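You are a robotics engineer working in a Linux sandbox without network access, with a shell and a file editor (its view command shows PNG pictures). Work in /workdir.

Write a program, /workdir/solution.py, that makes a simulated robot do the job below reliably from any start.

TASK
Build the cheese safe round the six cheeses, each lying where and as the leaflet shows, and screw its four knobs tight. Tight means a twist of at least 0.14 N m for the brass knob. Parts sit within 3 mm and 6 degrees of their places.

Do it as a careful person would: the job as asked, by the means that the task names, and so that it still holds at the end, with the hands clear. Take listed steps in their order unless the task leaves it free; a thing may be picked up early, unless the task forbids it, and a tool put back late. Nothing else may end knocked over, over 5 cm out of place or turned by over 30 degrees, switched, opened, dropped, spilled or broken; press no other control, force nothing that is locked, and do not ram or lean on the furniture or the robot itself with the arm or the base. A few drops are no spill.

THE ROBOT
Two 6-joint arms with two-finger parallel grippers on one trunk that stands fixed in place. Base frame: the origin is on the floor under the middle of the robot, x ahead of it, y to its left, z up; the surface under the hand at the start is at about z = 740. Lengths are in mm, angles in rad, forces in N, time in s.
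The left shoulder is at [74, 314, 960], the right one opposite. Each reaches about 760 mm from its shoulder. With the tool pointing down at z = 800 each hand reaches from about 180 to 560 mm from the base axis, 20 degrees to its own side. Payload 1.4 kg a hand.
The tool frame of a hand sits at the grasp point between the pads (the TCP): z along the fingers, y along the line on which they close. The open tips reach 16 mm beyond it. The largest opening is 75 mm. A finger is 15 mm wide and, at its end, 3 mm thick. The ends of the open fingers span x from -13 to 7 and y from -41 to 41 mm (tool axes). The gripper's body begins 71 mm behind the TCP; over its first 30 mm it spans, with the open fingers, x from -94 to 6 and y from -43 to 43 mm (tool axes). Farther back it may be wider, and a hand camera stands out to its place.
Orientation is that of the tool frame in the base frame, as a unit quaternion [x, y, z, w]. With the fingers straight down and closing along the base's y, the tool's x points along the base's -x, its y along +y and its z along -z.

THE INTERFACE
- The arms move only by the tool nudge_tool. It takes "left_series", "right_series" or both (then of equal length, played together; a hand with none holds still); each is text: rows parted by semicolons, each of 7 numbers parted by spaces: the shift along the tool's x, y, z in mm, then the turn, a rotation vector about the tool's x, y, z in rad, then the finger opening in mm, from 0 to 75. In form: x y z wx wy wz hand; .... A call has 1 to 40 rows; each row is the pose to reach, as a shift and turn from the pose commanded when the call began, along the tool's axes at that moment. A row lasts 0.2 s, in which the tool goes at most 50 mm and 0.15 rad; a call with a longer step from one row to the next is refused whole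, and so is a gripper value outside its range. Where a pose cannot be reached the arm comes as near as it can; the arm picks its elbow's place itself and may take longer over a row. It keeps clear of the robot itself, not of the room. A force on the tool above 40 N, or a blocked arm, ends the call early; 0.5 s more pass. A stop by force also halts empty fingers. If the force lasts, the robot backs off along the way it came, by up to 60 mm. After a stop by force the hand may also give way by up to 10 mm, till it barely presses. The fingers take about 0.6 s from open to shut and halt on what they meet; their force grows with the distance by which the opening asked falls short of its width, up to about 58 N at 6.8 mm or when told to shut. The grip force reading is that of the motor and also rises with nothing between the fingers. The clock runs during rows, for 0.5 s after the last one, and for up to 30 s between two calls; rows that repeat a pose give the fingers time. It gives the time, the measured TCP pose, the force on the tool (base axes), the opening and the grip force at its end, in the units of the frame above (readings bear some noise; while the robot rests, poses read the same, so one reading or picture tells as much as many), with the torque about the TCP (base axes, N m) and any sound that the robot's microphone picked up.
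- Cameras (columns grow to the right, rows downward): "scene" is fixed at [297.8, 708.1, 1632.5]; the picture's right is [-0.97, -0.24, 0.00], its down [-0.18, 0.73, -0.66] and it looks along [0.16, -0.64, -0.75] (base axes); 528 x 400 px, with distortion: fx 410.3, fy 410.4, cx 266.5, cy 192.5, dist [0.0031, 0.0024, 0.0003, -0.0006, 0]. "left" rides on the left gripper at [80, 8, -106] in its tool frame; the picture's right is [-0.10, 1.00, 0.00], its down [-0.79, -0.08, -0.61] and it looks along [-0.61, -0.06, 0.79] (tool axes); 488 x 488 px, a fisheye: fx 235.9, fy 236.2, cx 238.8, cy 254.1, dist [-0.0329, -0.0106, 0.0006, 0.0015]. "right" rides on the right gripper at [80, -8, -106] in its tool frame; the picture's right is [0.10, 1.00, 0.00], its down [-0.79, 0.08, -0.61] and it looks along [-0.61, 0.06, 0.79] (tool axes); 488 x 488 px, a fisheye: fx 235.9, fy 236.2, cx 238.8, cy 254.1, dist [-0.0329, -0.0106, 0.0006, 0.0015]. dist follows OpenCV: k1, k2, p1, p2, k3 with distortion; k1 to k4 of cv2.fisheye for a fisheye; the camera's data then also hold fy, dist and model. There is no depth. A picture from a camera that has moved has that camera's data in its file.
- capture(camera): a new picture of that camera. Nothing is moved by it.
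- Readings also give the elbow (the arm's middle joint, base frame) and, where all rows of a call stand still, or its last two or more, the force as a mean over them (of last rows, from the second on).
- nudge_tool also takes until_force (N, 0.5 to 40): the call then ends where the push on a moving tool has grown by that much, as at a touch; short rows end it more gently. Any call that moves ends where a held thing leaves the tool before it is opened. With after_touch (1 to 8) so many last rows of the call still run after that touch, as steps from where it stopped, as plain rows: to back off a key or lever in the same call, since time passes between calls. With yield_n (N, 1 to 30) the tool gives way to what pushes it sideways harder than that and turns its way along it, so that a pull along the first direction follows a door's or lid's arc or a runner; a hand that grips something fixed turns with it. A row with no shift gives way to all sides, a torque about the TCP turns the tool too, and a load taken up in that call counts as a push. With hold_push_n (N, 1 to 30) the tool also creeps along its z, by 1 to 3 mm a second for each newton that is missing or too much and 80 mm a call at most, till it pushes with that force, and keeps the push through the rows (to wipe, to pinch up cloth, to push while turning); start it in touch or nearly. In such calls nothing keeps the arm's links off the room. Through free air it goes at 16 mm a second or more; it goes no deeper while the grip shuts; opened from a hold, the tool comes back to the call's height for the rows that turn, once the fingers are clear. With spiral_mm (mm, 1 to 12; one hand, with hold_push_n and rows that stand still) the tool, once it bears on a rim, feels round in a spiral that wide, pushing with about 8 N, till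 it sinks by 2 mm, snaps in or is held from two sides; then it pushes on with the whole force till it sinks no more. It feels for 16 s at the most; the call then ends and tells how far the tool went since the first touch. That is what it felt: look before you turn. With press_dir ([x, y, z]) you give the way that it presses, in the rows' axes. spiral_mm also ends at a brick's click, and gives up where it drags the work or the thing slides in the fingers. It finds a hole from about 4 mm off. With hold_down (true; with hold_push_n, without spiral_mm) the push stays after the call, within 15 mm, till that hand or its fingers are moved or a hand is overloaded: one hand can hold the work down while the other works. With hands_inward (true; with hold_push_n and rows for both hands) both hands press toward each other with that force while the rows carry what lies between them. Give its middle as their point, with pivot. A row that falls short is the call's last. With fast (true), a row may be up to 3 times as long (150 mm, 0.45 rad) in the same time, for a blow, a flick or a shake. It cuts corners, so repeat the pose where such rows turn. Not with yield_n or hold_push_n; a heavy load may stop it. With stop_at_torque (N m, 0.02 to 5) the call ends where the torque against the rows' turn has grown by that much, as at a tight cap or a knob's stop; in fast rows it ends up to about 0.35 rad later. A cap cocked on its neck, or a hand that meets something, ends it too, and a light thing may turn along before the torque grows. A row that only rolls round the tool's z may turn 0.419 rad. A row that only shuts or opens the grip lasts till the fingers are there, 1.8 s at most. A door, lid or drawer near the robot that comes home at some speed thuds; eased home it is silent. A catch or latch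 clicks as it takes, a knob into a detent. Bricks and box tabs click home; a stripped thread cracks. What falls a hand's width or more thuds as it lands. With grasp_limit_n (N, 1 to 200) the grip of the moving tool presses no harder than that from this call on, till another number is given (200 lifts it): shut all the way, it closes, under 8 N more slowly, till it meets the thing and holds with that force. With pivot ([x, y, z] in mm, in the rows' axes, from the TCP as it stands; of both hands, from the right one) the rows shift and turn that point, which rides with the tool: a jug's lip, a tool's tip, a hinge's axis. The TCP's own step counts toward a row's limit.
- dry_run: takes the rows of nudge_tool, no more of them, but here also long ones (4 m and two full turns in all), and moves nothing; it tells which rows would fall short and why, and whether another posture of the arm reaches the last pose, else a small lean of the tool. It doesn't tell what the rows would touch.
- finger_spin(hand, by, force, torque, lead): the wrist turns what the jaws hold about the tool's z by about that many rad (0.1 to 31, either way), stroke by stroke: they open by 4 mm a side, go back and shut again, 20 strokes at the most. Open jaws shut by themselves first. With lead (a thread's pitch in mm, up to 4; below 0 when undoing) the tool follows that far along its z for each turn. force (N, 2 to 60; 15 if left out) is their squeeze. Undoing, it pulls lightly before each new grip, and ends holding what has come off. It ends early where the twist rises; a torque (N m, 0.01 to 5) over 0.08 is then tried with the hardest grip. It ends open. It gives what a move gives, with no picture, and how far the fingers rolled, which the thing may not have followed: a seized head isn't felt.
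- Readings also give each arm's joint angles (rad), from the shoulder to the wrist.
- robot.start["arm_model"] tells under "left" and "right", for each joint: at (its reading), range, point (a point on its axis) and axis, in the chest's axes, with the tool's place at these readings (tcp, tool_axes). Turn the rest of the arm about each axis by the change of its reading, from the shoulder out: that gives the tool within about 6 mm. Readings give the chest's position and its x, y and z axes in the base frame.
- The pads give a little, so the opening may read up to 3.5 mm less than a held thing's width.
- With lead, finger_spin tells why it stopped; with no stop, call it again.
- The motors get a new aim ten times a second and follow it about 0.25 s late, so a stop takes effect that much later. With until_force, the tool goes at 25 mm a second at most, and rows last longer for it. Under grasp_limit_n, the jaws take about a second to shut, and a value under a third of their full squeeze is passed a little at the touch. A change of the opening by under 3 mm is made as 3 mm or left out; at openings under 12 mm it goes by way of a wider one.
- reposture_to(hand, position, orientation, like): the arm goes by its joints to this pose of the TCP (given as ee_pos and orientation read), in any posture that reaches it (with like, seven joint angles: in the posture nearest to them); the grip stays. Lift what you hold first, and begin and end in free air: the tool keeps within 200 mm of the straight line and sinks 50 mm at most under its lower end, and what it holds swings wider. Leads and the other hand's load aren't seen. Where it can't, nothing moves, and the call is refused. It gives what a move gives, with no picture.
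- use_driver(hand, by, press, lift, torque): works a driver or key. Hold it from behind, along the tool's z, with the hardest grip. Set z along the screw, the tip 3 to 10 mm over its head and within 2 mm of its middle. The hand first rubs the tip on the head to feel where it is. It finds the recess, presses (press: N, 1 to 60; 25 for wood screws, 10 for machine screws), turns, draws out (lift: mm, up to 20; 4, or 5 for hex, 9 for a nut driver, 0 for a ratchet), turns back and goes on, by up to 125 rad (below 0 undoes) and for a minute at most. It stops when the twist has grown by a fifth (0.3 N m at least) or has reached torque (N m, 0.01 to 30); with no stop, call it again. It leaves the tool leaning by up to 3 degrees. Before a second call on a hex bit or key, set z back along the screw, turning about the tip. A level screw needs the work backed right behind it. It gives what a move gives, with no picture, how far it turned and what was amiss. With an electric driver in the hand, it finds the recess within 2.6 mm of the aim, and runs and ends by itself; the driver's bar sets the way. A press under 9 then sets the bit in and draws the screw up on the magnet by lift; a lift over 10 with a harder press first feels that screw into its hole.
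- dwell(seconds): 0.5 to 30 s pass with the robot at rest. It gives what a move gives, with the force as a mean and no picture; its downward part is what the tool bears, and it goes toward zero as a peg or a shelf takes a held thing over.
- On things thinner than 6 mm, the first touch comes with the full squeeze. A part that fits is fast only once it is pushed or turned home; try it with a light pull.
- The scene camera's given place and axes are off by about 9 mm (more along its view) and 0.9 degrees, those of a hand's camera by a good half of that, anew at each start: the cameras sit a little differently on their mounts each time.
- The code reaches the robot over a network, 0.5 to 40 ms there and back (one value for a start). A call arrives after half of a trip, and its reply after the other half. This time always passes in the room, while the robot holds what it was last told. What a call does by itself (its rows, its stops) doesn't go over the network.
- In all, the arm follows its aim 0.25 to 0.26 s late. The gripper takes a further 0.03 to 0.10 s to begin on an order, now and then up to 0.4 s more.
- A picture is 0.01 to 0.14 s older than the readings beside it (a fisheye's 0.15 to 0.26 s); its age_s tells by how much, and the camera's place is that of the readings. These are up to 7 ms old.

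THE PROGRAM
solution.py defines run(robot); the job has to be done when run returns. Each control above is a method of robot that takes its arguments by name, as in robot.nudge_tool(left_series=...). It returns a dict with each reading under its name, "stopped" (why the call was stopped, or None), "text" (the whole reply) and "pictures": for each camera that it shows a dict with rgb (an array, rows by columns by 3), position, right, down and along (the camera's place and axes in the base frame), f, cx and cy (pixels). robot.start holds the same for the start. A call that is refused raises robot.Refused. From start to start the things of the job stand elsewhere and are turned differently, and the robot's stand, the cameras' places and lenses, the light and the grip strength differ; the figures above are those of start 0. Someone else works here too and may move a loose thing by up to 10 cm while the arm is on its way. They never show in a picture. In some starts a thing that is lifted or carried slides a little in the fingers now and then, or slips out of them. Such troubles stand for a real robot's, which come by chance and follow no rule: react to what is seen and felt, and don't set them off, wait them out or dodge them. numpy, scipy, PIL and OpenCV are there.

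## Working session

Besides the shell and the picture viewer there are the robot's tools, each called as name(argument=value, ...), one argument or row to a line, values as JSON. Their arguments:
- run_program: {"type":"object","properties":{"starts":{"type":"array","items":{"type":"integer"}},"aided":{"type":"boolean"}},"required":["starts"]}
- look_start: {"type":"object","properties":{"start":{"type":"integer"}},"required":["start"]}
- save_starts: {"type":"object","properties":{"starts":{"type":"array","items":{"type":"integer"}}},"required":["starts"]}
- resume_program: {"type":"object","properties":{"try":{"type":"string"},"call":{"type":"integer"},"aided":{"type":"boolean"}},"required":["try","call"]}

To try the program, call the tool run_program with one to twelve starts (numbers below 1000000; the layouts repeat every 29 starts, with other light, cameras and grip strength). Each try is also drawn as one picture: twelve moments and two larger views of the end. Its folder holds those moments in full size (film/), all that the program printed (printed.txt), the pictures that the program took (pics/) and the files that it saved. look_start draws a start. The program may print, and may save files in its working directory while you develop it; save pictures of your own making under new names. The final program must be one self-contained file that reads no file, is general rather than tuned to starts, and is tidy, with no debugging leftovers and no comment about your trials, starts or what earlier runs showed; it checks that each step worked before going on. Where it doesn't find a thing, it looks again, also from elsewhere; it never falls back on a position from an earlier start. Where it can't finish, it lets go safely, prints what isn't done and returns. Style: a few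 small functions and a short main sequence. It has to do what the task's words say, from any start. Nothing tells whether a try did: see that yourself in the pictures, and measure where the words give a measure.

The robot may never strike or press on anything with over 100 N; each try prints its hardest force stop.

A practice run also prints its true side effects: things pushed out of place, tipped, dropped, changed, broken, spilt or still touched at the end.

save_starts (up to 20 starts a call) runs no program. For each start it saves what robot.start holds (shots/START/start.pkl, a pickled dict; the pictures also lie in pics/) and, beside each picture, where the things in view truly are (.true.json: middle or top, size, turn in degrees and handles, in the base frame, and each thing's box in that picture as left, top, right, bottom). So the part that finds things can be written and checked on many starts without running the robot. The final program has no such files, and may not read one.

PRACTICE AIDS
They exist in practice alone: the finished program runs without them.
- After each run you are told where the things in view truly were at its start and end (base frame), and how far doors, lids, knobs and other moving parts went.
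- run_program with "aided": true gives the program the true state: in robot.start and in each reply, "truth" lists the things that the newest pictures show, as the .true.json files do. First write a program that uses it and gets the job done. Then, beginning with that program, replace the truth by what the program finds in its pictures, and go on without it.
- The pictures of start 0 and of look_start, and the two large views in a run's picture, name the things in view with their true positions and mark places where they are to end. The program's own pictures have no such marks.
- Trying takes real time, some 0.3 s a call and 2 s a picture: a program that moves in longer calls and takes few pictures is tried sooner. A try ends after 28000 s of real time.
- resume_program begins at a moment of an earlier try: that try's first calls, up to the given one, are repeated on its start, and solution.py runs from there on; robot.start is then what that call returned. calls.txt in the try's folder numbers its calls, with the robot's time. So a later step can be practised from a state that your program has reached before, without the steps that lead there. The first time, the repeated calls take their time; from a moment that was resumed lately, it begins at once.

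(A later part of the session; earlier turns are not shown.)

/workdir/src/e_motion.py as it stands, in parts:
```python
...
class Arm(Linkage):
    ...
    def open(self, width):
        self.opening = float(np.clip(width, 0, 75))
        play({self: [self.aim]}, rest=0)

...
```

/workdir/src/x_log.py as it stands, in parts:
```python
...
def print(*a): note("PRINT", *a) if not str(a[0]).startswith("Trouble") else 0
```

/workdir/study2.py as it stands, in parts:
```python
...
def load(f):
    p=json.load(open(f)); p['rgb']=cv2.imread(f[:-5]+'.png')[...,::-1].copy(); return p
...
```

```bash
cd /workdir && cat src/g_job.py
```

```text
# ---------------------------------------------------------------- the work place

VIEWS = (((420, 60, 1070), -9, 30, 0), ((400, 170, 1020), -50, 25, 10), ((340, 60, 990), 14, 8, -8),
         ((330, 330, 1010), 6, 10, 0), ((440, 380, 1010), -6, 32, 0), ((390, 430, 1000), -75, 15, 20))
SPOTS = [(x, y, TABLE) for x in (270, 480, 680) for y in (-100, 150, -350, 400)]
CHEESES = ("pyramid", "white", "yellow", "heart", "log", "square")
SMALL = CHEESES + ("knob",)
PANELS = ("short", "long")


class Job:
    """The arms, the things, and the room round them."""

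    def __init__(self, robot):
        self.belief = Belief()
        self.arms = self.left, self.right = [Arm(robot, self.belief, hand) for hand in SIDE]
        kinds = ("base", "roof", "shelf", "post rack", "panel rack", *CHEESES) + ("knob", "post") * 4 + PANELS * 2
        self.things = self.belief.things = [Frame(self.belief, kind) for kind in kinds]
        self.base, self.roof, self.shelf, post_rack, self.rack = self.things[:5]
        for post, x in zip(self.all("post"), (-75, -25, 25, 75)):
            post.put(post_rack, flat(x, 0, POST_RACK_TOP), spread(0.5, 0.5, 0.5, 0.7, 0.7, 2))
        for panel, y in zip(self.all("short") + self.all("long"), (-57, -19, 19, 57)):
            panel.put(self.rack, flat(0, y, 6), spread(3, 0.5, 0.5, 1, 0.2, 0.3))
        self.table = self.fixed = None

    def all(self, *kinds):
        return [t for t in self.things if t.kind in kinds]

    def on_table(self):
        return [t for t in self.things if t.known and t.parent is None]

    def missing(self):
        return [t for t in self.things if not t.known]

    def map_room(self, table):
        """Notes where the table is, and keeps the hands off the leaflet, the wall and the robot's own body."""
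        x, y = np.moveaxis(GRID, 2, 0)
        tall = (~table & (x > np.percentile(x[table], 35))) | (np.hypot(x - 65, np.abs(y) - 300) < 85)
        top = np.where(tall, 1100, np.where((x < 150) & (np.abs(y) < 450), 915, TABLE))
        self.table, self.fixed = table, np.int16(np.kron(top, np.ones((int(CELL),) * 2)))

    def terrain(self, *without):
        standing = [t for t in self.belief.bodies() if t in self.things and t.parent not in self.arms]
        return Terrain(self.fixed, [t for t in standing if t not in without])

    def go(self, arm, T):
        arm.follow(route(arm, T, self.terrain()))

    def park(self, arm):
        if gap(arm.pose(), parking(arm))[0] > 30:
            self.go(arm, parking(arm))

    def make_way(self, arm):
        self.park(self.right if arm is self.left else self.left)

    def catch_up(self):
        """Sets the arms' models back to the present after work on older pictures."""
        for arm in self.arms:
            arm.read(arm.reply)


def parking(arm):
    return pose((300, 500 * arm.side, 1010), tool_frame(0.5 * arm.side, 0.2))


# ---------------------------------------------------------------- looking

def sweep(arm, T):
    """Goes to a pose high over the table."""
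    arm.follow(np.linspace(ik(arm.side, arm.aim)[0], arm.joints_for(T), 20))


def overview(arm):
    for (x, y, z), yaw, tilt, lean in VIEWS:
        sweep(arm, pose((x, y * arm.side - 40, z), tool_frame(yaw * arm.side * DEG, tilt * DEG, lean * arm.side * DEG)))
        yield arm.look()
    sweep(arm, parking(arm))


def survey(job):
    """Photographs the table with both hands, calibrates them on the base, and finds the things."""
    sweep(job.left, parking(job.left))
    right, left = list(overview(job.right)), list(overview(job.left))
    for own in (right, left):
        best_fit(own[0].recall(), own[0].arm.parts, 12, 0.8)
        find([job.base], own[:1], sigma=lying(30, 8))
        note(np.array([best_fit(picture.recall(), picture.arm.parts + [job.base], 8) for picture in own]))
    note(np.array([best_fit(picture.recall(), [job.base], 8) for picture in right]))
    for kinds, least in ((("roof", "shelf"), 0.5), (("post rack",), 0.5), (("panel rack",), 0.5), (SMALL, 0.62), (SMALL, 0.55)):
        missing = [t for t in job.missing() if t.kind in kinds]
        if missing:
            find(missing, right + left, least)
    job.map_room(Overhead(right + left).table_top(job.on_table()))
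    job.catch_up()
    note("MISSING", [t.kind for t in job.missing()])


def view(job, spot, count):
    """Moves the handier arm to look at a spot from several sides, and gives that arm at each."""
    tools = np.array([pose(spot, tool_frame(yaw * DEG, tilt * DEG)) @ pose((-24, 0, -217))
                      for yaw in range(0, 360, 20) for tilt in range(-15, 46, 15)])
    terrain, eyes = job.terrain(), tools[:, :3] @ (80, 0, -106, 1)
    arm, cost = min(((arm, awkwardness(arm, tools, 75, 0, terrain)) for arm in job.arms), key=lambda option: option[1].min())
    job.make_way(arm)
    for _ in range(count):
        if np.isfinite(cost.min()):
            job.go(arm, tools[cost.argmin()])
            cost += 2 * np.exp(-np.sum((eyes - eyes[cost.argmin()]) ** 2, 1) / 150 ** 2)
            yield arm


def search(job):
    """Looks for the missing things: where they were last, and then all over the table."""
    last = [(*t.pose()[:2, 3], TABLE) for t in job.missing() if t.pose()[2, 3] > 0]
    for spot in last + SPOTS:
        if job.missing():
            note("SEARCH", [t.kind for t in job.missing()], np.array(spot))
            pictures = []
            for arm in view(job, spot, 2):
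                pictures.append(arm.look())
                fit(pictures[-1], arm.parts + job.on_table())
            if pictures:
                find(job.missing(), pictures, 0.5, table=job.table)
                job.catch_up()
    if job.missing():
        raise Trouble("the %s is nowhere to be seen" % job.missing()[0].kind)


def observe(arm, thing, *others):
    """Fits the things to a new picture, allowing that the first has shifted; tells how well that one matched."""
    picture, belief, bodies = arm.look(), arm.belief, [thing, *others, *arm.parts]
    loose = thing.parent if "rack" in str(getattr(thing.parent, "kind", "")) else thing
    sigma = spread(4, 0.3, 4, 0.5, 5, 0.5) if thing is arm.held else lying(6, 4)
    mean, cov, results, rng = belief.mean, belief.cov, [], np.random.default_rng(0)
    for width, scatter in ((0, 0), (1, 0), (1, 1), (1, 1), (2, 2), (2, 2)):
        if not results or max(results, key=lambda result: result[0])[0] < 0.68:
            belief.mean, belief.cov, jolt = mean, cov, 0 * mean
            loose.loosen(width * sigma)
            jolt[loose.index] = rng.normal(0, scatter * sigma)
            scores = fit(picture, bodies, 7 + 2 * width, jolt=jolt)
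            results.append((overall([scores.get(thing, (0, 0))]) - 0.08 * bool(width), belief.mean, belief.cov, width, scores))
    match, belief.mean, belief.cov, width, scores = max(results, key=lambda result: result[0])
    snap(picture, bodies)
    note("  see", arm.hand, *["%s %.2f/%d" % (t.kind, *v) for t, v in scores.items()], "WIDE %.2f" % results[0][0] if width else "")
    return match


# ---------------------------------------------------------------- choosing how to move a thing

Move = namedtuple("Move", "cost arm grasp goal")
TURNS = {"knob": 12, "white": 12, "yellow": 12, "square": 4, "pyramid": 4, "heart": 1, "post": 1}
LIFT = {"post": 24, "short": 21, "long": 21}
DROP = {"post": 30, "short": 120, "long": 120, "shelf": 50, "roof": 32, "knob": 22}
FORCE = {"post": 40, "short": 25, "long": 25, "shelf": 30, "roof": 45, "knob": 42}
GENTLE = 3.5
DETOUR = 9.0  # what it costs to set a thing down on the way and take it anew


def alike(kind, T):
    """All poses in which a thing looks the same as in this one."""
    n = TURNS.get(kind, 2)
    return np.array([T @ flat(0, 0, 0, 2 * np.pi * k / n) for k in range(n)])


def taking(arm, kind, T, terrain=None):
    grasps = GRASPS[kind]
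    return grasps.cost + awkwardness(arm, T[..., None, :, :] @ grasps.pick, grasps.width + 2 * FINGER_GAP, LIFT.get(kind, 10), terrain)


def leaving(arm, kind, goals, g=slice(None), terrain=None, rise=None):
    return awkwardness(arm, goals @ GRASPS[kind].held[g], GRASPS[kind].width[g] + 6, rise or DROP.get(kind, 35), terrain)


def plan_move(job, thing, goals, penalty=0.0, rise=None):
    """The easiest arm, grasp and goal by which to move a thing in one go."""
    terrain, best = job.terrain(thing), Move(np.inf, None, None, None)
    for arm in job.arms:
        take = taking(arm, thing.kind, thing.pose(), terrain)
        usable = np.flatnonzero(np.isfinite(take))
        before = take[usable] + np.reshape(penalty, (-1, 1)) + np.zeros((len(goals), 1))
        bound = before + leaving(arm, thing.kind, goals[:, None], usable, rise=rise)
        for chunk in np.array_split(np.argsort(bound, None), bound.size // 100 + 1):
            k, u = np.unravel_index(chunk, bound.shape) if bound.size else ([], [])
            if not len(k) or bound[k[0], u[0]] + 0.4 > best.cost or np.isinf(bound[k[0], u[0]]):
                break
            cost = before[k, u] + leaving(arm, thing.kind, goals[k], usable[u], terrain, rise)
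            if cost.min() < best.cost:
                best = Move(cost.min(), arm, usable[u[cost.argmin()]], goals[k[cost.argmin()]])
    return best


def distances(mask):
    """How far each cell of the grid lies inside a mask."""
    return cv2.distanceTransform(np.uint8(mask), cv2.DIST_L2, 3) * CELL


def stopovers(job, thing, goals, keep_free=False):
    """Free places on the table for a thing, and what it would cost to go on from each to one of its goals."""
    kind, radius = thing.kind, np.linalg.norm(thing.shape.cloud[:, :2], axis=1).max()
    edge, room = distances(job.table) - radius, distances(~(covered([t for t in job.on_table() if t is not thing]) | keep_free)) - radius
    spots = np.argwhere(((edge > 15) & (room > (15 if kind in SMALL else 4)))[::7, ::7] & (GRID[::7, ::7, 0] < 640)) * 7
    spots = spots[np.argsort(np.linalg.norm(GRID[tuple(spots.T)] - (thing.pose()[:2, 3] + goals[0, :2, 3]) / 2, axis=1))]
    spots = spots[:480:1 + min(len(spots), 479) // 160]
    if not len(spots):
        raise Trouble("there is no room on the table for the " + kind)
    yaws = [0] if TURNS.get(kind) == 12 else np.arange(0, 2 * np.pi / TURNS.get(kind, 2) - 0.1, np.pi / 6)
    stops = np.array([flat(*GRID[i, j], TABLE + TENON * (kind == "post"), yaw) for i, j in spots for yaw in yaws])
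    terrain = job.terrain(thing)
    onward = np.min([(taking(arm, kind, stops) + np.min([leaving(arm, kind, goal, terrain=terrain) for goal in goals], 0)).min(1)
                     for arm in job.arms], 0)
    cost = np.minimum(onward, 50) + np.repeat(60 / np.clip(room[tuple(spots.T)], 20, 60), len(yaws))
    stops = np.array([alike(kind, T) for T in stops])
    return stops.reshape(-1, 4, 4), np.repeat(cost, stops.shape[1])


# ---------------------------------------------------------------- taking and leaving

def reach_for(job, arm, thing, g):
    """Brings the open fingers round a thing, after a close look at it."""
    grasps, root = GRASPS[thing.kind], thing if thing.parent in (None, job.base) else thing.parent
    arm.opening = grasps.width[g] + 2 * FINGER_GAP
    back = max(35, thing.shape.high[2] - grasps.pick[g, 2, 3] + 32)
    for _ in range(3):
        before = thing.pose()
        job.go(arm, above(before @ grasps.pick[g], back))
        root.loosen(lying(2, 2))
        if thing.kind in PANELS:
            thing.loosen(spread(1.5, 0.3, 0, 2, 0, 0))
        if observe(arm, thing, *[t for t in root.with_riders() if t is not thing]) < 0.36:
            root.known, root.parent = False, None
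            raise Trouble("the %s is not where it was" % thing.kind)
        note("  moved", brief(inv(before) @ thing.pose()))
        if gap(before, thing.pose())[0] < 9:
            break
    T = thing.pose() @ grasps.pick[g]
    arm.line(T)
    arm.settle(T)
    note("  at grasp", brief(inv(T) @ arm.pose()), "lag", arm.lag())


def pick(job, move, thing):
    """Takes a thing up. A panel is held loosely till it has left its slot and swung into line."""
    if move.arm is None:
        raise Trouble("the %s is out of reach" % thing.kind)
    arm, g, grasps, force = move.arm, move.grasp, GRASPS[thing.kind], FORCE.get(thing.kind, GENTLE)
    note("PICK", thing.kind, move.cost, arm.hand, g, "tilt", np.arccos(-grasps.pick[g][2, 2]) / DEG, brief(thing.pose())[:2], "->", brief(move.goal))
    job.make_way(arm)
    reach_for(job, arm, thing, g)
    before = thing.pose()
    off = inv(arm.pose()) @ before @ grasps.pick[g]
    arm.grip(1.5 if thing.kind in PANELS else force)
    note("  grip", arm.width, arm.reply[arm.hand + "_grip_force"])
    if not 0.6 * grasps.width[g] - 2 < arm.width < grasps.width[g] + 6:
        raise Trouble("the fingers missed the " + thing.kind)
    slip = twist(np.array([off[0, 3], 0, off[2, 3], 0, rotvec(off[:3, :3])[1], 0]))
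    arm.held = thing.put(arm, slip @ inv(grasps.held[g]), spread(1.5, 0.5, 1.5, 1, 2, 1), pose(10 * EZ))
    T, swing = shifted(arm.pose(), LIFT.get(thing.kind, 8) * EZ), (thing.pose() - before)[:3, 3] * (1, 1, 0)
    arm.line(T, 6)
    arm.line(above(shifted(T, -swing), 25), grasp_limit_n=force)
    observe(arm, thing)
    note("  in hand", job.belief.mean[thing.index] / spread(1, 1, 1, 1, 1, 1), "lag", arm.lag(), arm.width, arm.reply[arm.hand + "_grip_force"])
    return arm


def holding(arm, goal, height=0.0):
    """The tool pose that holds the thing in the hand at some height over its goal."""
    return shifted(goal, height * EZ) @ inv(arm.held.local())


def check_hold(arm, *others):
    """Looks at the held thing, which may have slid in the fingers, and at what it is to be set on."""
    arm.held.loosen(spread(0.4, 0.1, 0.4, 0.1, 0.4, 0.1))
    return observe(arm, arm.held, *others)


def release(arm, parent, local, sigma):
    """Lets go of a thing that has come to rest about at this pose, draws the hand back and looks at it."""
    thing, arm.held = arm.held, None
    thing.put(parent, local, sigma)
    arm.open(arm.width + 7)
    arm.line(above(arm.pose(), max(35, thing.shape.high[2] - (arm.pose() - thing.pose())[2, 3] + 28)))
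    if observe(arm, thing, *[t for t in (parent.with_riders() if parent else []) if t is not thing]) < 0.3:
        thing.put(None, thing.pose(), sigma).known = False
        raise Trouble("the %s is not where it was set" % thing.kind)
    note("  left at", brief(inv(local) @ thing.local()))


def lay(job, arm, parent, local):
    """Sets the held thing down on the table (no parent) or on the base."""
    thing, others = arm.held, parent.with_riders() if parent else []

    def goal():
        return parent.pose() @ local if parent else local
    job.go(arm, holding(arm, goal(), DROP.get(thing.kind, 35) + 8 if parent else 30))
    check_hold(arm, *others)
    arm.line(holding(arm, goal(), 5), 8)
    if parent:
        arm.settle(holding(arm, goal(), 4))
        check_hold(arm, *others)
    arm.settle(holding(arm, goal(), 2.5), 0.5, 4)
    note("  over", brief(inv(goal()) @ thing.pose()))
    arm.nudge(-3.8 * EZ, step=2)
    T = inv(goal()) @ thing.pose()
    note("  down", brief(T), "lag", arm.lag())
    release(arm, parent, local @ flat(*T[:2, 3], 0, yaw_of(T)), lying(1.2, 2))


def set_aside(job, thing, goals, keep_free=False):
    """Moves a thing to a free spot on the table from which it can go on to one of its goals."""
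    move = plan_move(job, thing, *stopovers(job, thing, goals, keep_free), rise=30)
    lay(job, pick(job, move, thing), None, move.goal)


def put_down(job, arm):
    """Frees a hand by setting what it holds on the table."""
    stops, cost = stopovers(job, arm.held, arm.held.pose()[None])
    near = np.argsort(cost + awkwardness(arm, stops @ inv(arm.held.local()), 0, 30))[:400]
    cost = cost[near] + awkwardness(arm, stops[near] @ inv(arm.held.local()), arm.width + 7, 30, job.terrain())
    if np.isinf(cost.min()):
        raise Trouble("there is no place to set down the " + arm.held.kind)
    lay(job, arm, None, stops[near[cost.argmin()]])


def draw_back(job, arm):
    """Takes a hand up into free air, and notes whether it still holds its thing."""
    if arm.held:
        arm.grip(FORCE.get(arm.held.kind, GENTLE))
    if arm.held and arm.width < 4:
        arm.held.put(None, arm.held.pose(), lying(1, 1)).known, arm.held = False, None
    if not arm.held and arm.opening == 0:
        arm.open(arm.width + 8)
    terrain, cloud = job.terrain(), hand_cloud(arm.width)
    if arm.held:
        cloud = np.vstack([cloud, apply(arm.held.local(), arm.held.shape.cloud)])
    tools = np.array([shifted(arm.pose(), h * EZ) if arm.held else above(arm.pose(), h) for h in range(0, 141, 10)])
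    clear = (terrain.clearance(placed(cloud, tools), 8) > 2) | (arm.reach(tools) < 0.03)
    if clear.argmax():
        arm.line(tools[clear.argmax()], 6)


def persist(job, step, *args):
    """Carries out a step; after a trouble, frees the hands, finds what is lost and tries anew."""
    for attempt in range(6):
        try:
            for arm in job.arms if attempt else ():
                draw_back(job, arm)
                if arm.held:
                    put_down(job, arm)
            search(job)
            return step(job, *args)
        except (Trouble, job.left.robot.Refused) as trouble:
            print("Trouble:", trouble)
            note("TROUBLE", trouble)
    raise Trouble("a step failed time and again")
```

```bash
cd /workdir && cat src/h_main.py
```

```text
# ---------------------------------------------------------------- bringing the base and the panels within reach

PLACES = {  # in the base's frame, in the leaflet's order
    "pyramid": [flat(0, 0, BASE_TOP)], "white": [flat(-52, 0, BASE_TOP)], "yellow": [flat(52, 0, BASE_TOP)],
    "shelf": [flat(0, 0, BASE_TOP)], "heart": [flat(-52, 0, BASE_TOP + SHELF_TOP)],
    "log": [flat(0, 0, BASE_TOP + SHELF_TOP)], "square": [flat(52, 0, BASE_TOP + SHELF_TOP)],
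    "post": [flat(*corner, BASE_TOP, k * np.pi / 2) for k, corner in enumerate(CORNERS)],
    "short": [flat(x, 0, BASE_TOP, np.pi / 2) for x in (-100, 100)], "long": [flat(0, y, BASE_TOP) for y in (-75, 75)],
    "roof": [flat(0, 0, BASE_TOP + POST_HEIGHT)],
    "knob": [flat(*corner, BASE_TOP + POST_HEIGHT + ROOF_THICK) for corner in CORNERS]}


def least_sum(cost):
    """For costs by thing and place, the least total and the thing that it gives to each place."""
    orders = np.array(list(itertools.permutations(range(len(cost)))))
    totals = cost[orders, np.arange(len(cost))].sum(1)
    return totals.min(0), orders[totals.argmin(0)]


def building_cost(job, kind, sites):
    """For each site of the base, what it would cost to bring the things of a kind to their places."""
    cost = np.full((len(PLACES[kind]),) * 2 + (len(sites),), 60.0)
    for arm in job.arms:
        take = np.array([taking(arm, kind, thing.pose()) for thing in job.all(kind)])
        leave = np.array([np.min([leaving(arm, kind, (sites @ T)[:, None]) for T in alike(kind, place)[:4]], 0) for place in PLACES[kind]])
        cost = np.minimum(cost, (np.minimum(take, DETOUR + 2 * GRASPS[kind].cost)[:, None, None] + leave).min(-1))
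    return least_sum(cost)[0]


def least_distance(distance, thing, poses):
    """The least value of a map along a thing's outline, for each pose."""
    outline = thing.shape.cloud[thing.shape.cloud[:, 2] < 1][::2]
    cells = np.int32((placed(outline, poses)[..., :2] - GRID[0, 0]) / CELL + 0.5).clip(0, np.array(distance.shape) - 1)
    return distance[cells[..., 0], cells[..., 1]].min(-1)


def choose_site(job):
    """Where on the table the safe is easiest to build."""
    base, start = job.base, job.base.pose()
    sites = np.array([flat(x, y, TABLE, yaw_of(start) + turn * DEG) for x in range(330, 560, 15)
                      for y in range(-220, 130, 15) for turn in range(-30, 31, 15)])
    room = distances(~covered([t for t in job.on_table() if t.kind not in SMALL + ("base",)]))
    sites = sites[(least_distance(distances(job.table), base, sites) > 5) & (least_distance(room, base, sites) > 15)]
    ways = np.array([[between(start, site, t) for t in np.linspace(0.15, 1, 7)] for site in sites])
    cost = 100.0 * (least_distance(room, base, ways).min(1) < min(10, least_distance(room, base, start) - 3))
    cost += 60 / least_distance(room, base, sites) + np.linalg.norm(sites[:, :3, 3] - start[:3, 3], axis=1) / 50
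    cost += sum(building_cost(job, kind, sites) for kind in ("post", *PANELS))
    for place in PLACES["knob"]:
        cost += np.min([600 / np.maximum(stroke_angles(arm, sites @ place).max(-1), 10) for arm in job.arms], 0)
    note("site", brief(sites[cost.argmin()]), cost.min(), len(sites))
    return sites[cost.argmin()]


def slide(job, thing, walls, goal):
    """Slides a thing over the table; each hand pinches one of its walls."""
    for arm, g in walls.items():
        reach_for(job, arm, thing, g)
        arm.nudge(-2.5 * EZ)
        arm.grip(60 if thing is job.base else 25)
        note("  grip", arm.width)
        if abs(arm.width - GRASPS[thing.kind].width[g]) > 4:
            raise Trouble("the fingers missed the wall of the " + thing.kind)
    holds, start = {arm: inv(thing.pose()) @ arm.pose() for arm in walls}, thing.pose()
    n = int(max(gap(start, goal)[0] / 9, gap(start, goal)[1] / 0.03)) + 3
    try:
        play({arm: [arm.aim_for(between(start, goal, t) @ hold) for t in eased(n)] for arm, hold in holds.items()})
        for _ in range(4):
            misses = {arm: arm.miss(goal @ hold)[0] * (1, 1, 0) for arm, hold in holds.items()}
            note("  pulled", *misses.values(), *[arm.lag() for arm in holds], *[arm.width for arm in holds])
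            if np.abs([*misses.values()]).max() > 3:
                play({arm: [shifted(arm.aim, miss * t) for t in eased(4)] for arm, miss in misses.items()})
        play({arm: [between(arm.aim, fk(arm.side, arm.q), t) for t in eased(3)] for arm in holds})
    finally:
        poses = [arm.pose() @ inv(hold) for arm, hold in holds.items()]
        T = between(poses[0], poses[-1], 0.5)
        thing.put(None, flat(*T[:2, 3], TABLE, yaw_of(T)), lying(4, 2))
    for arm, g in walls.items():
        arm.open(GRASPS[thing.kind].width[g] + 6)
        arm.line(above(arm.pose(), 50))
        observe(arm, *thing.with_riders())
    note("  slid to", brief(thing.pose()), brief(goal))


def plan_pull(job, site):
    """A wall for each hand, and the pose up to which they can pull the base toward its site."""
    grasps, terrain = GRASPS["base"], job.terrain(job.base)
    way = np.array([between(job.base.pose(), site, t) for t in np.linspace(0, 1, 6)])
    tools = way[:, None] @ grasps.pick
    left, right = (np.maximum.accumulate(awkwardness(arm, tools, 22, 0, terrain) + grasps.cost) for arm in job.arms)
    for k in range(len(way) - 1, 0, -1):
        cost = left[k][:, None] + right[k]
        for pair in zip(*np.unravel_index(np.argsort(cost, None)[:np.isfinite(cost).sum()], cost.shape)):
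            balls = [np.array([arm_balls(arm, arm.joints_for(tools[n, g])) for n in (0, k)]) for arm, g in zip(job.arms, pair)]
            if np.linalg.norm(balls[0][:, None] - balls[1][:, :, None], axis=3).min() > 125:
                note("PULL", k, pair, cost[pair])
                return dict(zip(job.arms, pair)), way[k]
    raise Trouble("the base is out of reach")


def lane_to(job, site):
    """The part of the table that the base sweeps on its way to its site."""
    swept = np.any([covered([job.base], between(job.base.pose(), site, t)) for t in np.linspace(0, 1, 12)], 0)
    return distances(~swept) < 22


def clear_away(job, thing, site):
    if (covered([thing]) & lane_to(job, site)).any():
        set_aside(job, thing, alike(thing.kind, site @ PLACES[thing.kind][0]), lane_to(job, site))


def pull_base(job, site):
    for _ in range(3):
        if gap(job.base.pose(), site)[0] > 12 or gap(job.base.pose(), site)[1] > 0.1:
            for thing in job.all(*SMALL):
                clear_away(job, thing, site)
            for arm in job.arms:
                job.park(arm)
            slide(job, job.base, *plan_pull(job, site))


def bring_base(job):
    """Clears the way, and pulls the base to where the arms can reach all round it."""
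    site = choose_site(job)
    for thing in sorted(job.all(*SMALL), key=lambda t: t.pose()[0, 3]):
        persist(job, clear_away, thing, site)
    checkpoint(job, "cleared")
    persist(job, pull_base, site)


def turn_rack(job, home):
    """Slides the panel rack a little from its first place, if that makes its last panels easier to take."""
    rack, arm, start = job.rack, job.left, job.rack.pose()
    poses = np.array([start] + [shifted(home @ flat(0, 0, 0, turn * DEG), rot(way * DEG * EZ) @ (far, 0, 0))
                                for far in (15, 32) for way in range(90, 271, 30) for turn in range(-21, 22, 7)])
    cost = sum(np.minimum(taking(arm, t.kind, poses @ t.local()).min(1), 30) for t in rack.with_riders() if t is not rack)
    room = distances(~covered([t for t in job.on_table() if t is not rack]))
    ways = np.array([[between(start, T, t) for t in (0.3, 0.6, 1)] for T in poses])
    cost[1:] += 3 + 100 * (least_distance(room, rack, ways).min(1) < min(8, least_distance(room, rack, start) - 2))[1:]
    terrain = job.terrain(rack)
    holds = taking(arm, rack.kind, start, terrain) + np.array([taking(arm, rack.kind, T) for T in poses])
    cost[1:] += 0.1 * holds.min(1)[1:]
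    note("RACK", cost[0], cost.min(), brief(inv(home) @ poses[cost.argmin()]))
    if cost.argmin():
        job.make_way(arm)
        slide(job, rack, {arm: holds[cost.argmin()].argmin()}, poses[cost.argmin()])


# ---------------------------------------------------------------- building

DEPTH = {"post": TENON, "short": POST_HEIGHT, "long": POST_HEIGHT, "roof": STUD, "knob": STUD - ROOF_THICK}
PLAY = {"post": spread(0.8, 0.8, 0.3, 0.6, 0.6, 2), "short": spread(1, 0.6, 0.3, 0.5, 0.2, 0.5),
        "long": spread(1, 0.6, 0.3, 0.5, 0.2, 0.4), "roof": lying(1, 0.5), "knob": spread(1, 1, 1, 1, 1, 0)}
THREAD = 6.0  # how high a knob sits on its stud before it is turned
PROBES = [(0, 0), (0, 0)] + [r * np.array([np.cos(a), np.sin(a)]) for r, n in ((1.3, 6), (2.6, 10))
                             for a in np.arange(n) * 2 * np.pi / n]


def guides_of(job, kind, local):
    """The posts along which a part slides to its place."""
    reach = {"post": 0, "knob": 20, "roof": 150}.get(kind, 110)
    return [p for p in job.all("post") if p.parent is job.base and np.linalg.norm((p.local() - local)[:2, 3]) < reach]


def mouth(job, local, guides):
    """A place on the base, shifted and turned as the tops of the guiding posts lean."""
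    if not guides:
        return job.base.pose() @ local
    tops = np.array([apply(post.local(), POST_HEIGHT * EZ)[:2] for post in guides])
    there, here = tops @ (1, 1j), (np.sign(tops) * CORNERS[2]) @ (1, 1j)
    turn = np.angle(np.sum((there - there.mean()) * np.conj(here - here.mean())))
    shift = there.mean() - here.mean() * np.exp(1j * turn)
    return job.base.pose() @ flat(shift.real, shift.imag, 0, turn) @ local


def enter(job, arm, local):
    """Feels the held part into the mouth of its socket, grooves or holes, with a look at each try."""
    thing, depth, guides = arm.held, DEPTH[arm.held.kind], guides_of(job, arm.held.kind, local)
    goal, others = mouth(job, local, guides), job.base.with_riders()
    aside = {"post": 8 * unit((goal - job.base.pose())[:3, 3] * (1, 1, 0)),
             "roof": 80 * unit(holding(arm, goal)[:3, 0] * (1, 1, 0))}.get(thing.kind, np.zeros(3))
    hover = holding(arm, shifted(goal, aside), depth + 16)
    job.go(arm, hover if arm.reach(hover) > 0.04 else holding(arm, goal, depth + 16))
    for post in guides:
        post.loosen(0.5 * PLAY["post"])
    check_hold(arm, *others)
    note("  over", brief(inv(mouth(job, local, guides)) @ thing.pose()))
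    if thing is job.roof:
        arm.line(holding(arm, mouth(job, local, guides), depth + 14))
    arm.line(holding(arm, mouth(job, local, guides), depth + 4), 8)
    check_hold(arm, *others)
    for x, y in PROBES:
        arm.settle(holding(arm, shifted(mouth(job, local, guides), (x, y, 0)), depth + 2.5), 0.5)
        note("  try", x, y, brief(inv(mouth(job, local, guides)) @ thing.pose()))
        arm.nudge(-8.5 * EZ, step=2)
        lag = arm.lag()
        check_hold(arm, *others)
        note("   ->", brief(inv(mouth(job, local, guides)) @ thing.pose()), lag)
        if (thing.pose() - job.base.pose() @ local)[2, 3] < depth - 3.8:
            return
        arm.nudge(8.5 * EZ)
    raise Trouble("the %s won't go in" % thing.kind)


def plug(job, arm, local):
    """Puts the held part into its place and lowers it till it bears."""
    thing, rest = arm.held, THREAD * (arm.held.kind == "knob")
    enter(job, arm, local)
    goal = shifted(job.base.pose() @ local, rest * EZ)
    for _ in range(12):
        height = (thing.pose() - goal)[2, 3]
        if height > 10 and arm.lag()[2] > -5:
            arm.line(holding(arm, goal, max(height - 35, 4)), 7)
        elif height > -1.5 and arm.lag()[2] > (-2.5 if height < 2 else -7):
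            arm.nudge(-2.5 * EZ)
    check_hold(arm, *job.base.with_riders())
    note("  home", brief(inv(goal) @ thing.pose()), arm.lag())
    if (thing.pose() - goal)[2, 3] > 3:
        raise Trouble("the %s sticks on its way down" % thing.kind)
    release(arm, job.base, shifted(local, rest * EZ), PLAY[thing.kind])


def sits(job, thing, place, slack=0.0):
    """Whether a thing is in a place; what is plugged in is held there by its fit."""
    if not thing.known or thing.parent is not job.base:
        return False
    shift, turn = min((gap(thing.local(), T) for T in alike(thing.kind, place)), key=lambda miss: miss[1])
    return shift < 12 if thing.kind in DEPTH else shift < 1.9 + slack and (turn < (3.5 + slack) * DEG or TURNS.get(thing.kind) == 12)


def left_to_do(job, kind, slack=0.0):
    """The things of a kind that are not in a place, and the places that are not filled."""
    return ([t for t in job.all(kind) if not any(sits(job, t, T, slack) for T in PLACES[kind])],
            [T for T in PLACES[kind] if not any(sits(job, t, T, slack) for t in job.all(kind))])


def next_move(job, kind):
    """Pairs the things of a kind with their places, and tells which to move first, where to and how."""
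    things, places = left_to_do(job, kind)
    moves = [[plan_move(job, thing, alike(kind, job.base.pose() @ T)) for T in places] for thing in things]
    order = least_sum(np.minimum([[move.cost for move in row] for row in moves], DETOUR + 3))[1]

    def urgency(option):
        thing, place, move = option
        near, far = (np.linalg.norm(T[:2, 3] - (60, 300)) for T in (thing.pose(), job.base.pose() @ place))
        return (near if kind in PANELS else 1000 * (move.cost > DETOUR + 3) - far) - 2000 * (thing.parent is None)
    return min(((things[i], places[j], moves[i][j]) for j, i in enumerate(order)), key=urgency)


def install(job, kind):
    """Brings one more thing of a kind to its place; by way of the table, if no grasp suits both ends."""
    thing, place, move = next_move(job, kind)
    for detours in range(2):
        if move.cost > (DETOUR + 3 if thing.parent is not job.base and not detours else 40):
            set_aside(job, thing, alike(kind, job.base.pose() @ place))
            move = plan_move(job, thing, alike(kind, job.base.pose() @ place))
    local = min(alike(kind, place), key=lambda T: gap(job.base.pose() @ T, move.goal)[1]) if move.arm else None
    arm = pick(job, move, thing)
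    for attempt in range(2):
        try:
            return plug(job, arm, local) if kind in DEPTH else lay(job, arm, job.base, local)
        except Trouble as trouble:
            note("trouble", trouble)
            draw_back(job, arm)
            if attempt or not arm.held:
                raise


def place_all(job, kind):
    """Brings all things of a kind to their places, and sets right what has come to lie askew."""
    for attempt in range(len(PLACES[kind]) + 4):
        if not left_to_do(job, kind, 0.3 * max(attempt - 1, 0))[0]:
            return
        persist(job, install, kind)
    raise Trouble("the %s won't sit in its place" % kind)


# ---------------------------------------------------------------- the knobs

STROKES = np.array([[pinch((0, 0, 13), yaw, tilt) for yaw in range(360, -360, -10)] for tilt in range(-20, 41, 10)])
TIGHT = 0.19  # N m, with a margin over the 0.14 asked for


def can_turn(arm, tools):
    return np.minimum(arm.reach(tools), arm.reach(above(tools, 30)) + 0.05) > 0.1


def stroke_angles(arm, places):
    """For each tilt of the hand, the longest stroke round a knob in degrees, less a little for the tilt."""
    free, run, longest = can_turn(arm, places[..., None, None, :, :] @ STROKES), 0, 0
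    for k in range(free.shape[-1]):
        run = (run + 10) * free[..., k]
        longest = np.maximum(longest, run)
    return np.minimum(longest - 10, 220) - np.abs(np.arange(-20, 41, 10))


def plan_stroke(job, place):
    """The arm and the run of tool poses that turn a knob farthest in one stroke."""
    arm = max(job.arms, key=lambda arm: stroke_angles(arm, place).max())
    tools = place @ STROKES[stroke_angles(arm, place).argmax()]
    stops = np.flatnonzero(np.r_[True, ~can_turn(arm, tools), True])
    k = np.diff(stops).argmax()
    if stops[k + 1] - stops[k] < 6:
        raise Trouble("a knob is out of reach")
    return arm, tools[stops[k]:stops[k + 1] - 1]


def wrench(arm, path):
    """Turns the knob on slowly with a full grip, and tells the twist that it bears."""
    arm.grip(55)
    play({arm: [fk(arm.side, q) for q in np.linspace(path[0], path[1], 4)]})
    twists = []
    for k in (1, 2, 3):
        arm.follow(path[k:k + 2], 0.5)
        twists.append(arm.reply[arm.hand + "_moment"][2])
    return twists


def screw(job, knob):
    """Screws a knob down stroke by stroke till it is tight; the pads slip before the thread could strip."""
    seat = min(PLACES["knob"], key=lambda T: gap(T, knob.local())[0])
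    arm, tools = plan_stroke(job, flat(*knob.pose()[:2, 3], (job.base.pose() @ seat)[2, 3]))
    note("SCREW", arm.hand, len(tools) * 10 - 10, np.arccos(-tools[0][2, 2]) / DEG)
    job.make_way(arm)
    arm.opening, before = 33.0, knob.pose()
    for T in (tools[-1], tools[0]):
        job.go(arm, above(T, 30))
        observe(arm, knob, *[t for t in job.base.with_riders() if t is not knob])
    path = np.array([arm.joints_for(T) for T in shifted(tools, (knob.pose() - before)[:3, 3] * (1, 1, 0))])
    arm.glide(fk(arm.side, path[0]))
    for stroke in range(int(3600 / (10 * len(path) - 10)) + 2):
        arm.grip(FORCE["knob"])
        if abs(arm.width - 21) > 3:
            raise Trouble("the fingers missed a knob")
        snug = arm.follow(path, 2, stop_at_torque=0.15)
        k = np.linalg.norm(path - arm.q, axis=1).argmin()
        note("  stroke", stroke, k, snug, arm.width, arm.reply[arm.hand + "_moment"][2], arm.lag())
        arm.open(33)
        arm.follow(np.vstack([ik(arm.side, arm.aim)[0], path[k::-1]]), 2)
        if snug:
            twists = wrench(arm, path)
            note("  twists", twists, "after turns", (stroke * (len(path) - 1) + k) / 36)
            arm.open(33)
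            arm.follow(path[4::-1], 2)
            if np.median(twists) > TIGHT:
                knob.put(job.base, flat(*knob.local()[:2, 3], seat[2, 3]), spread(1, 1, 3, 1, 1, 0))
                arm.line(above(arm.pose(), 35))
                observe(arm, knob, job.roof)
                note("  knob at", brief(inv(seat) @ knob.local()))
                return
    raise Trouble("a knob doesn't come tight")


# ---------------------------------------------------------------- the job

def build(job):
    rack_home = job.rack.pose()
    for kind in PLACES:
        if kind == "long" and job.all("long")[-1].parent is job.rack:
            persist(job, turn_rack, rack_home)
        place_all(job, kind)
        checkpoint(job, kind)
    for knob in job.all("knob"):
        persist(job, screw, knob)


def stand_clear(job):
    """Sets down what the hands hold and parks them."""
    for arm in job.arms:
        try:
            draw_back(job, arm)
            if arm.held:
                put_down(job, arm)
            job.park(arm)
        except Trouble as trouble:
            print("The %s hand could not be parked: %s" % (arm.hand, trouble))


def run(robot):
    job = Job(robot)
    survey(job)
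    try:
        persist(job, bring_base)
        build(job)
    except Trouble as trouble:
        print("Not done:", trouble)
    stand_clear(job)
```

```bash
cd /workdir && cat study2.py ed.py z.py | head -120; python - <<'E' 2>&1 | tail -20
import pickle
m=pickle.load(open('/workdir/tmp/meas.pkl','rb'))
print(m.keys())
for k,v in m.items(): print(k,len(v),[type(x) for x in v[0]])
E
```

```text
from dev import *
def pictures(run,s):
    d=rdir(run,s); L=log(run,s); files=sorted(glob.glob(d+'/pics/*.json')); files=[f for f in files if 'true' not in f]
    caps=[r for r in L if r['call']=='capture']; files=[f for f in files if not os.path.basename(f).startswith('000')]
    assert len(files)==len(caps),(len(files),len(caps))
    last=None; it=iter(files)
    for r in L:
        if 'left_width' in r: last=r
        if r['call']=='capture':
            f=next(it); yield r,last,f
def load(f):
    p=json.load(open(f)); p['rgb']=cv2.imread(f[:-5]+'.png')[...,::-1].copy(); return p
def things(r):
    T=r.get('truth'); return T['things'] if isinstance(T,dict) else T or []
def measure(run,s,upto=330):
    """true camera pose for each picture, from the base's true pose"""
    out=[]; job=ck(run,'survey',s); b=job.belief; mean,cov=b.mean.copy(),b.cov.copy()
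    for t in job.things[1:]: t.known=False
    for r,last,f in pictures(run,s):
        tb=[t for t in things(r) if 'base' in t['name']]
        if not tb or r['n']>upto: continue
        p=load(f); arm=job.left if 'left' in f else job.right
        b.mean,b.cov=mean.copy(),cov.copy()
        for a in job.arms: a.read(last)
        job.base.put(None,true_pose(tb[0]),np.zeros(6)+1e-4)
        pic=take(arm,p,last[arm.hand+'_width']); C=arm.camera.pose()
        if np.linalg.norm((C-job.base.pose())[:3,3])>480: continue
        F=arm.foot.pose(); arm.foot.put(None,F,spread(10,10,6,.7,.7,.7),arm.pose())
        m=best_fit(pic,[job.base],6,.75); e=visible_edges(pic,[job.base]).get(job.base,([],))[0]
        if m>.68 and len(e)>140:
            J=arm.camera.jacobian(); out.append((arm.hand,r['n'],arm.q.copy(),arm.camera.pose(),inv(arm.mount),C,tb[0]['centre']))
        arm.foot.__dict__.update(ck0[arm.hand]) if 0 else None
        job2=ck(run,'survey',s) if 0 else None
        arm.foot.pivot=pose((60,300*arm.side,920)); arm.foot.rest=inv(arm.foot.pivot)
    return out,job
def sub(f,*pairs):
    f='/workdir/src/'+[x for x in __import__('os').listdir('/workdir/src') if x.startswith(f)][0]; s=open(f).read()
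    for a,b in zip(pairs[::2],pairs[1::2]):
        assert a in s,(f,a); s=s.replace(a,b)
    open(f,'w').write(s)
def cut(f,a,b,new):
    f='/workdir/src/'+[x for x in __import__('os').listdir('/workdir/src') if x.startswith(f)][0]; s=open(f).read()
    i=s.index(a); j=s.index(b,i) if b else len(s); open(f,'w').write(s[:i]+new+s[j:])
from dev import *
D=pickle.load(open('tmp/meas.pkl','rb'))
for s,h in ((13,'left'),(0,'right')):
    job=ck(33,'survey',s); arm=job.left if h=='left' else job.right
    for o in [o for o in D[s] if o[0]==h][::2]:
        arm.set_reading(o[2],20); T=arm.pose()
        if o[1] not in range(130,260): print(s,o[1],(o[2][2]/DEG).round(),(o[3]-arm.camera.pose())[:3,3].round(1),np.abs(arm.joints_for(T)-arm.q).max().round(4))
for s in (10,23):
    job=ck(33,'failed',s); site=choose_site(job)
    grasps, terrain = GRASPS["base"], job.terrain(job.base)
    way = np.array([between(job.base.pose(), site, t) for t in np.linspace(0, 1, 6)]); tools = way[:, None] @ grasps.pick
    P=list(itertools.product(range(4), range(0, 360, 90), range(15, 51, 5)))
    for arm in job.arms:
        a=awkwardness(arm,tools,22,0); b=awkwardness(arm,tools,22,0,terrain)
        print(s,arm.hand,[(*P[g],int(np.isfinite(a[:,g]).sum()),''.join('+' if np.isfinite(v) else '.' for v in b[:,g])) for g in np.flatnonzero(np.isfinite(a[0]))])
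dict_keys([13, 0])
13 33 [<class 'str'>, <class 'int'>, <class 'numpy.ndarray'>, <class 'numpy.ndarray'>, <class 'numpy.ndarray'>, <class 'numpy.ndarray'>, <class 'list'>]
0 16 [<class 'str'>, <class 'int'>, <class 'numpy.ndarray'>, <class 'numpy.ndarray'>, <class 'numpy.ndarray'>, <class 'numpy.ndarray'>, <class 'list'>]
```

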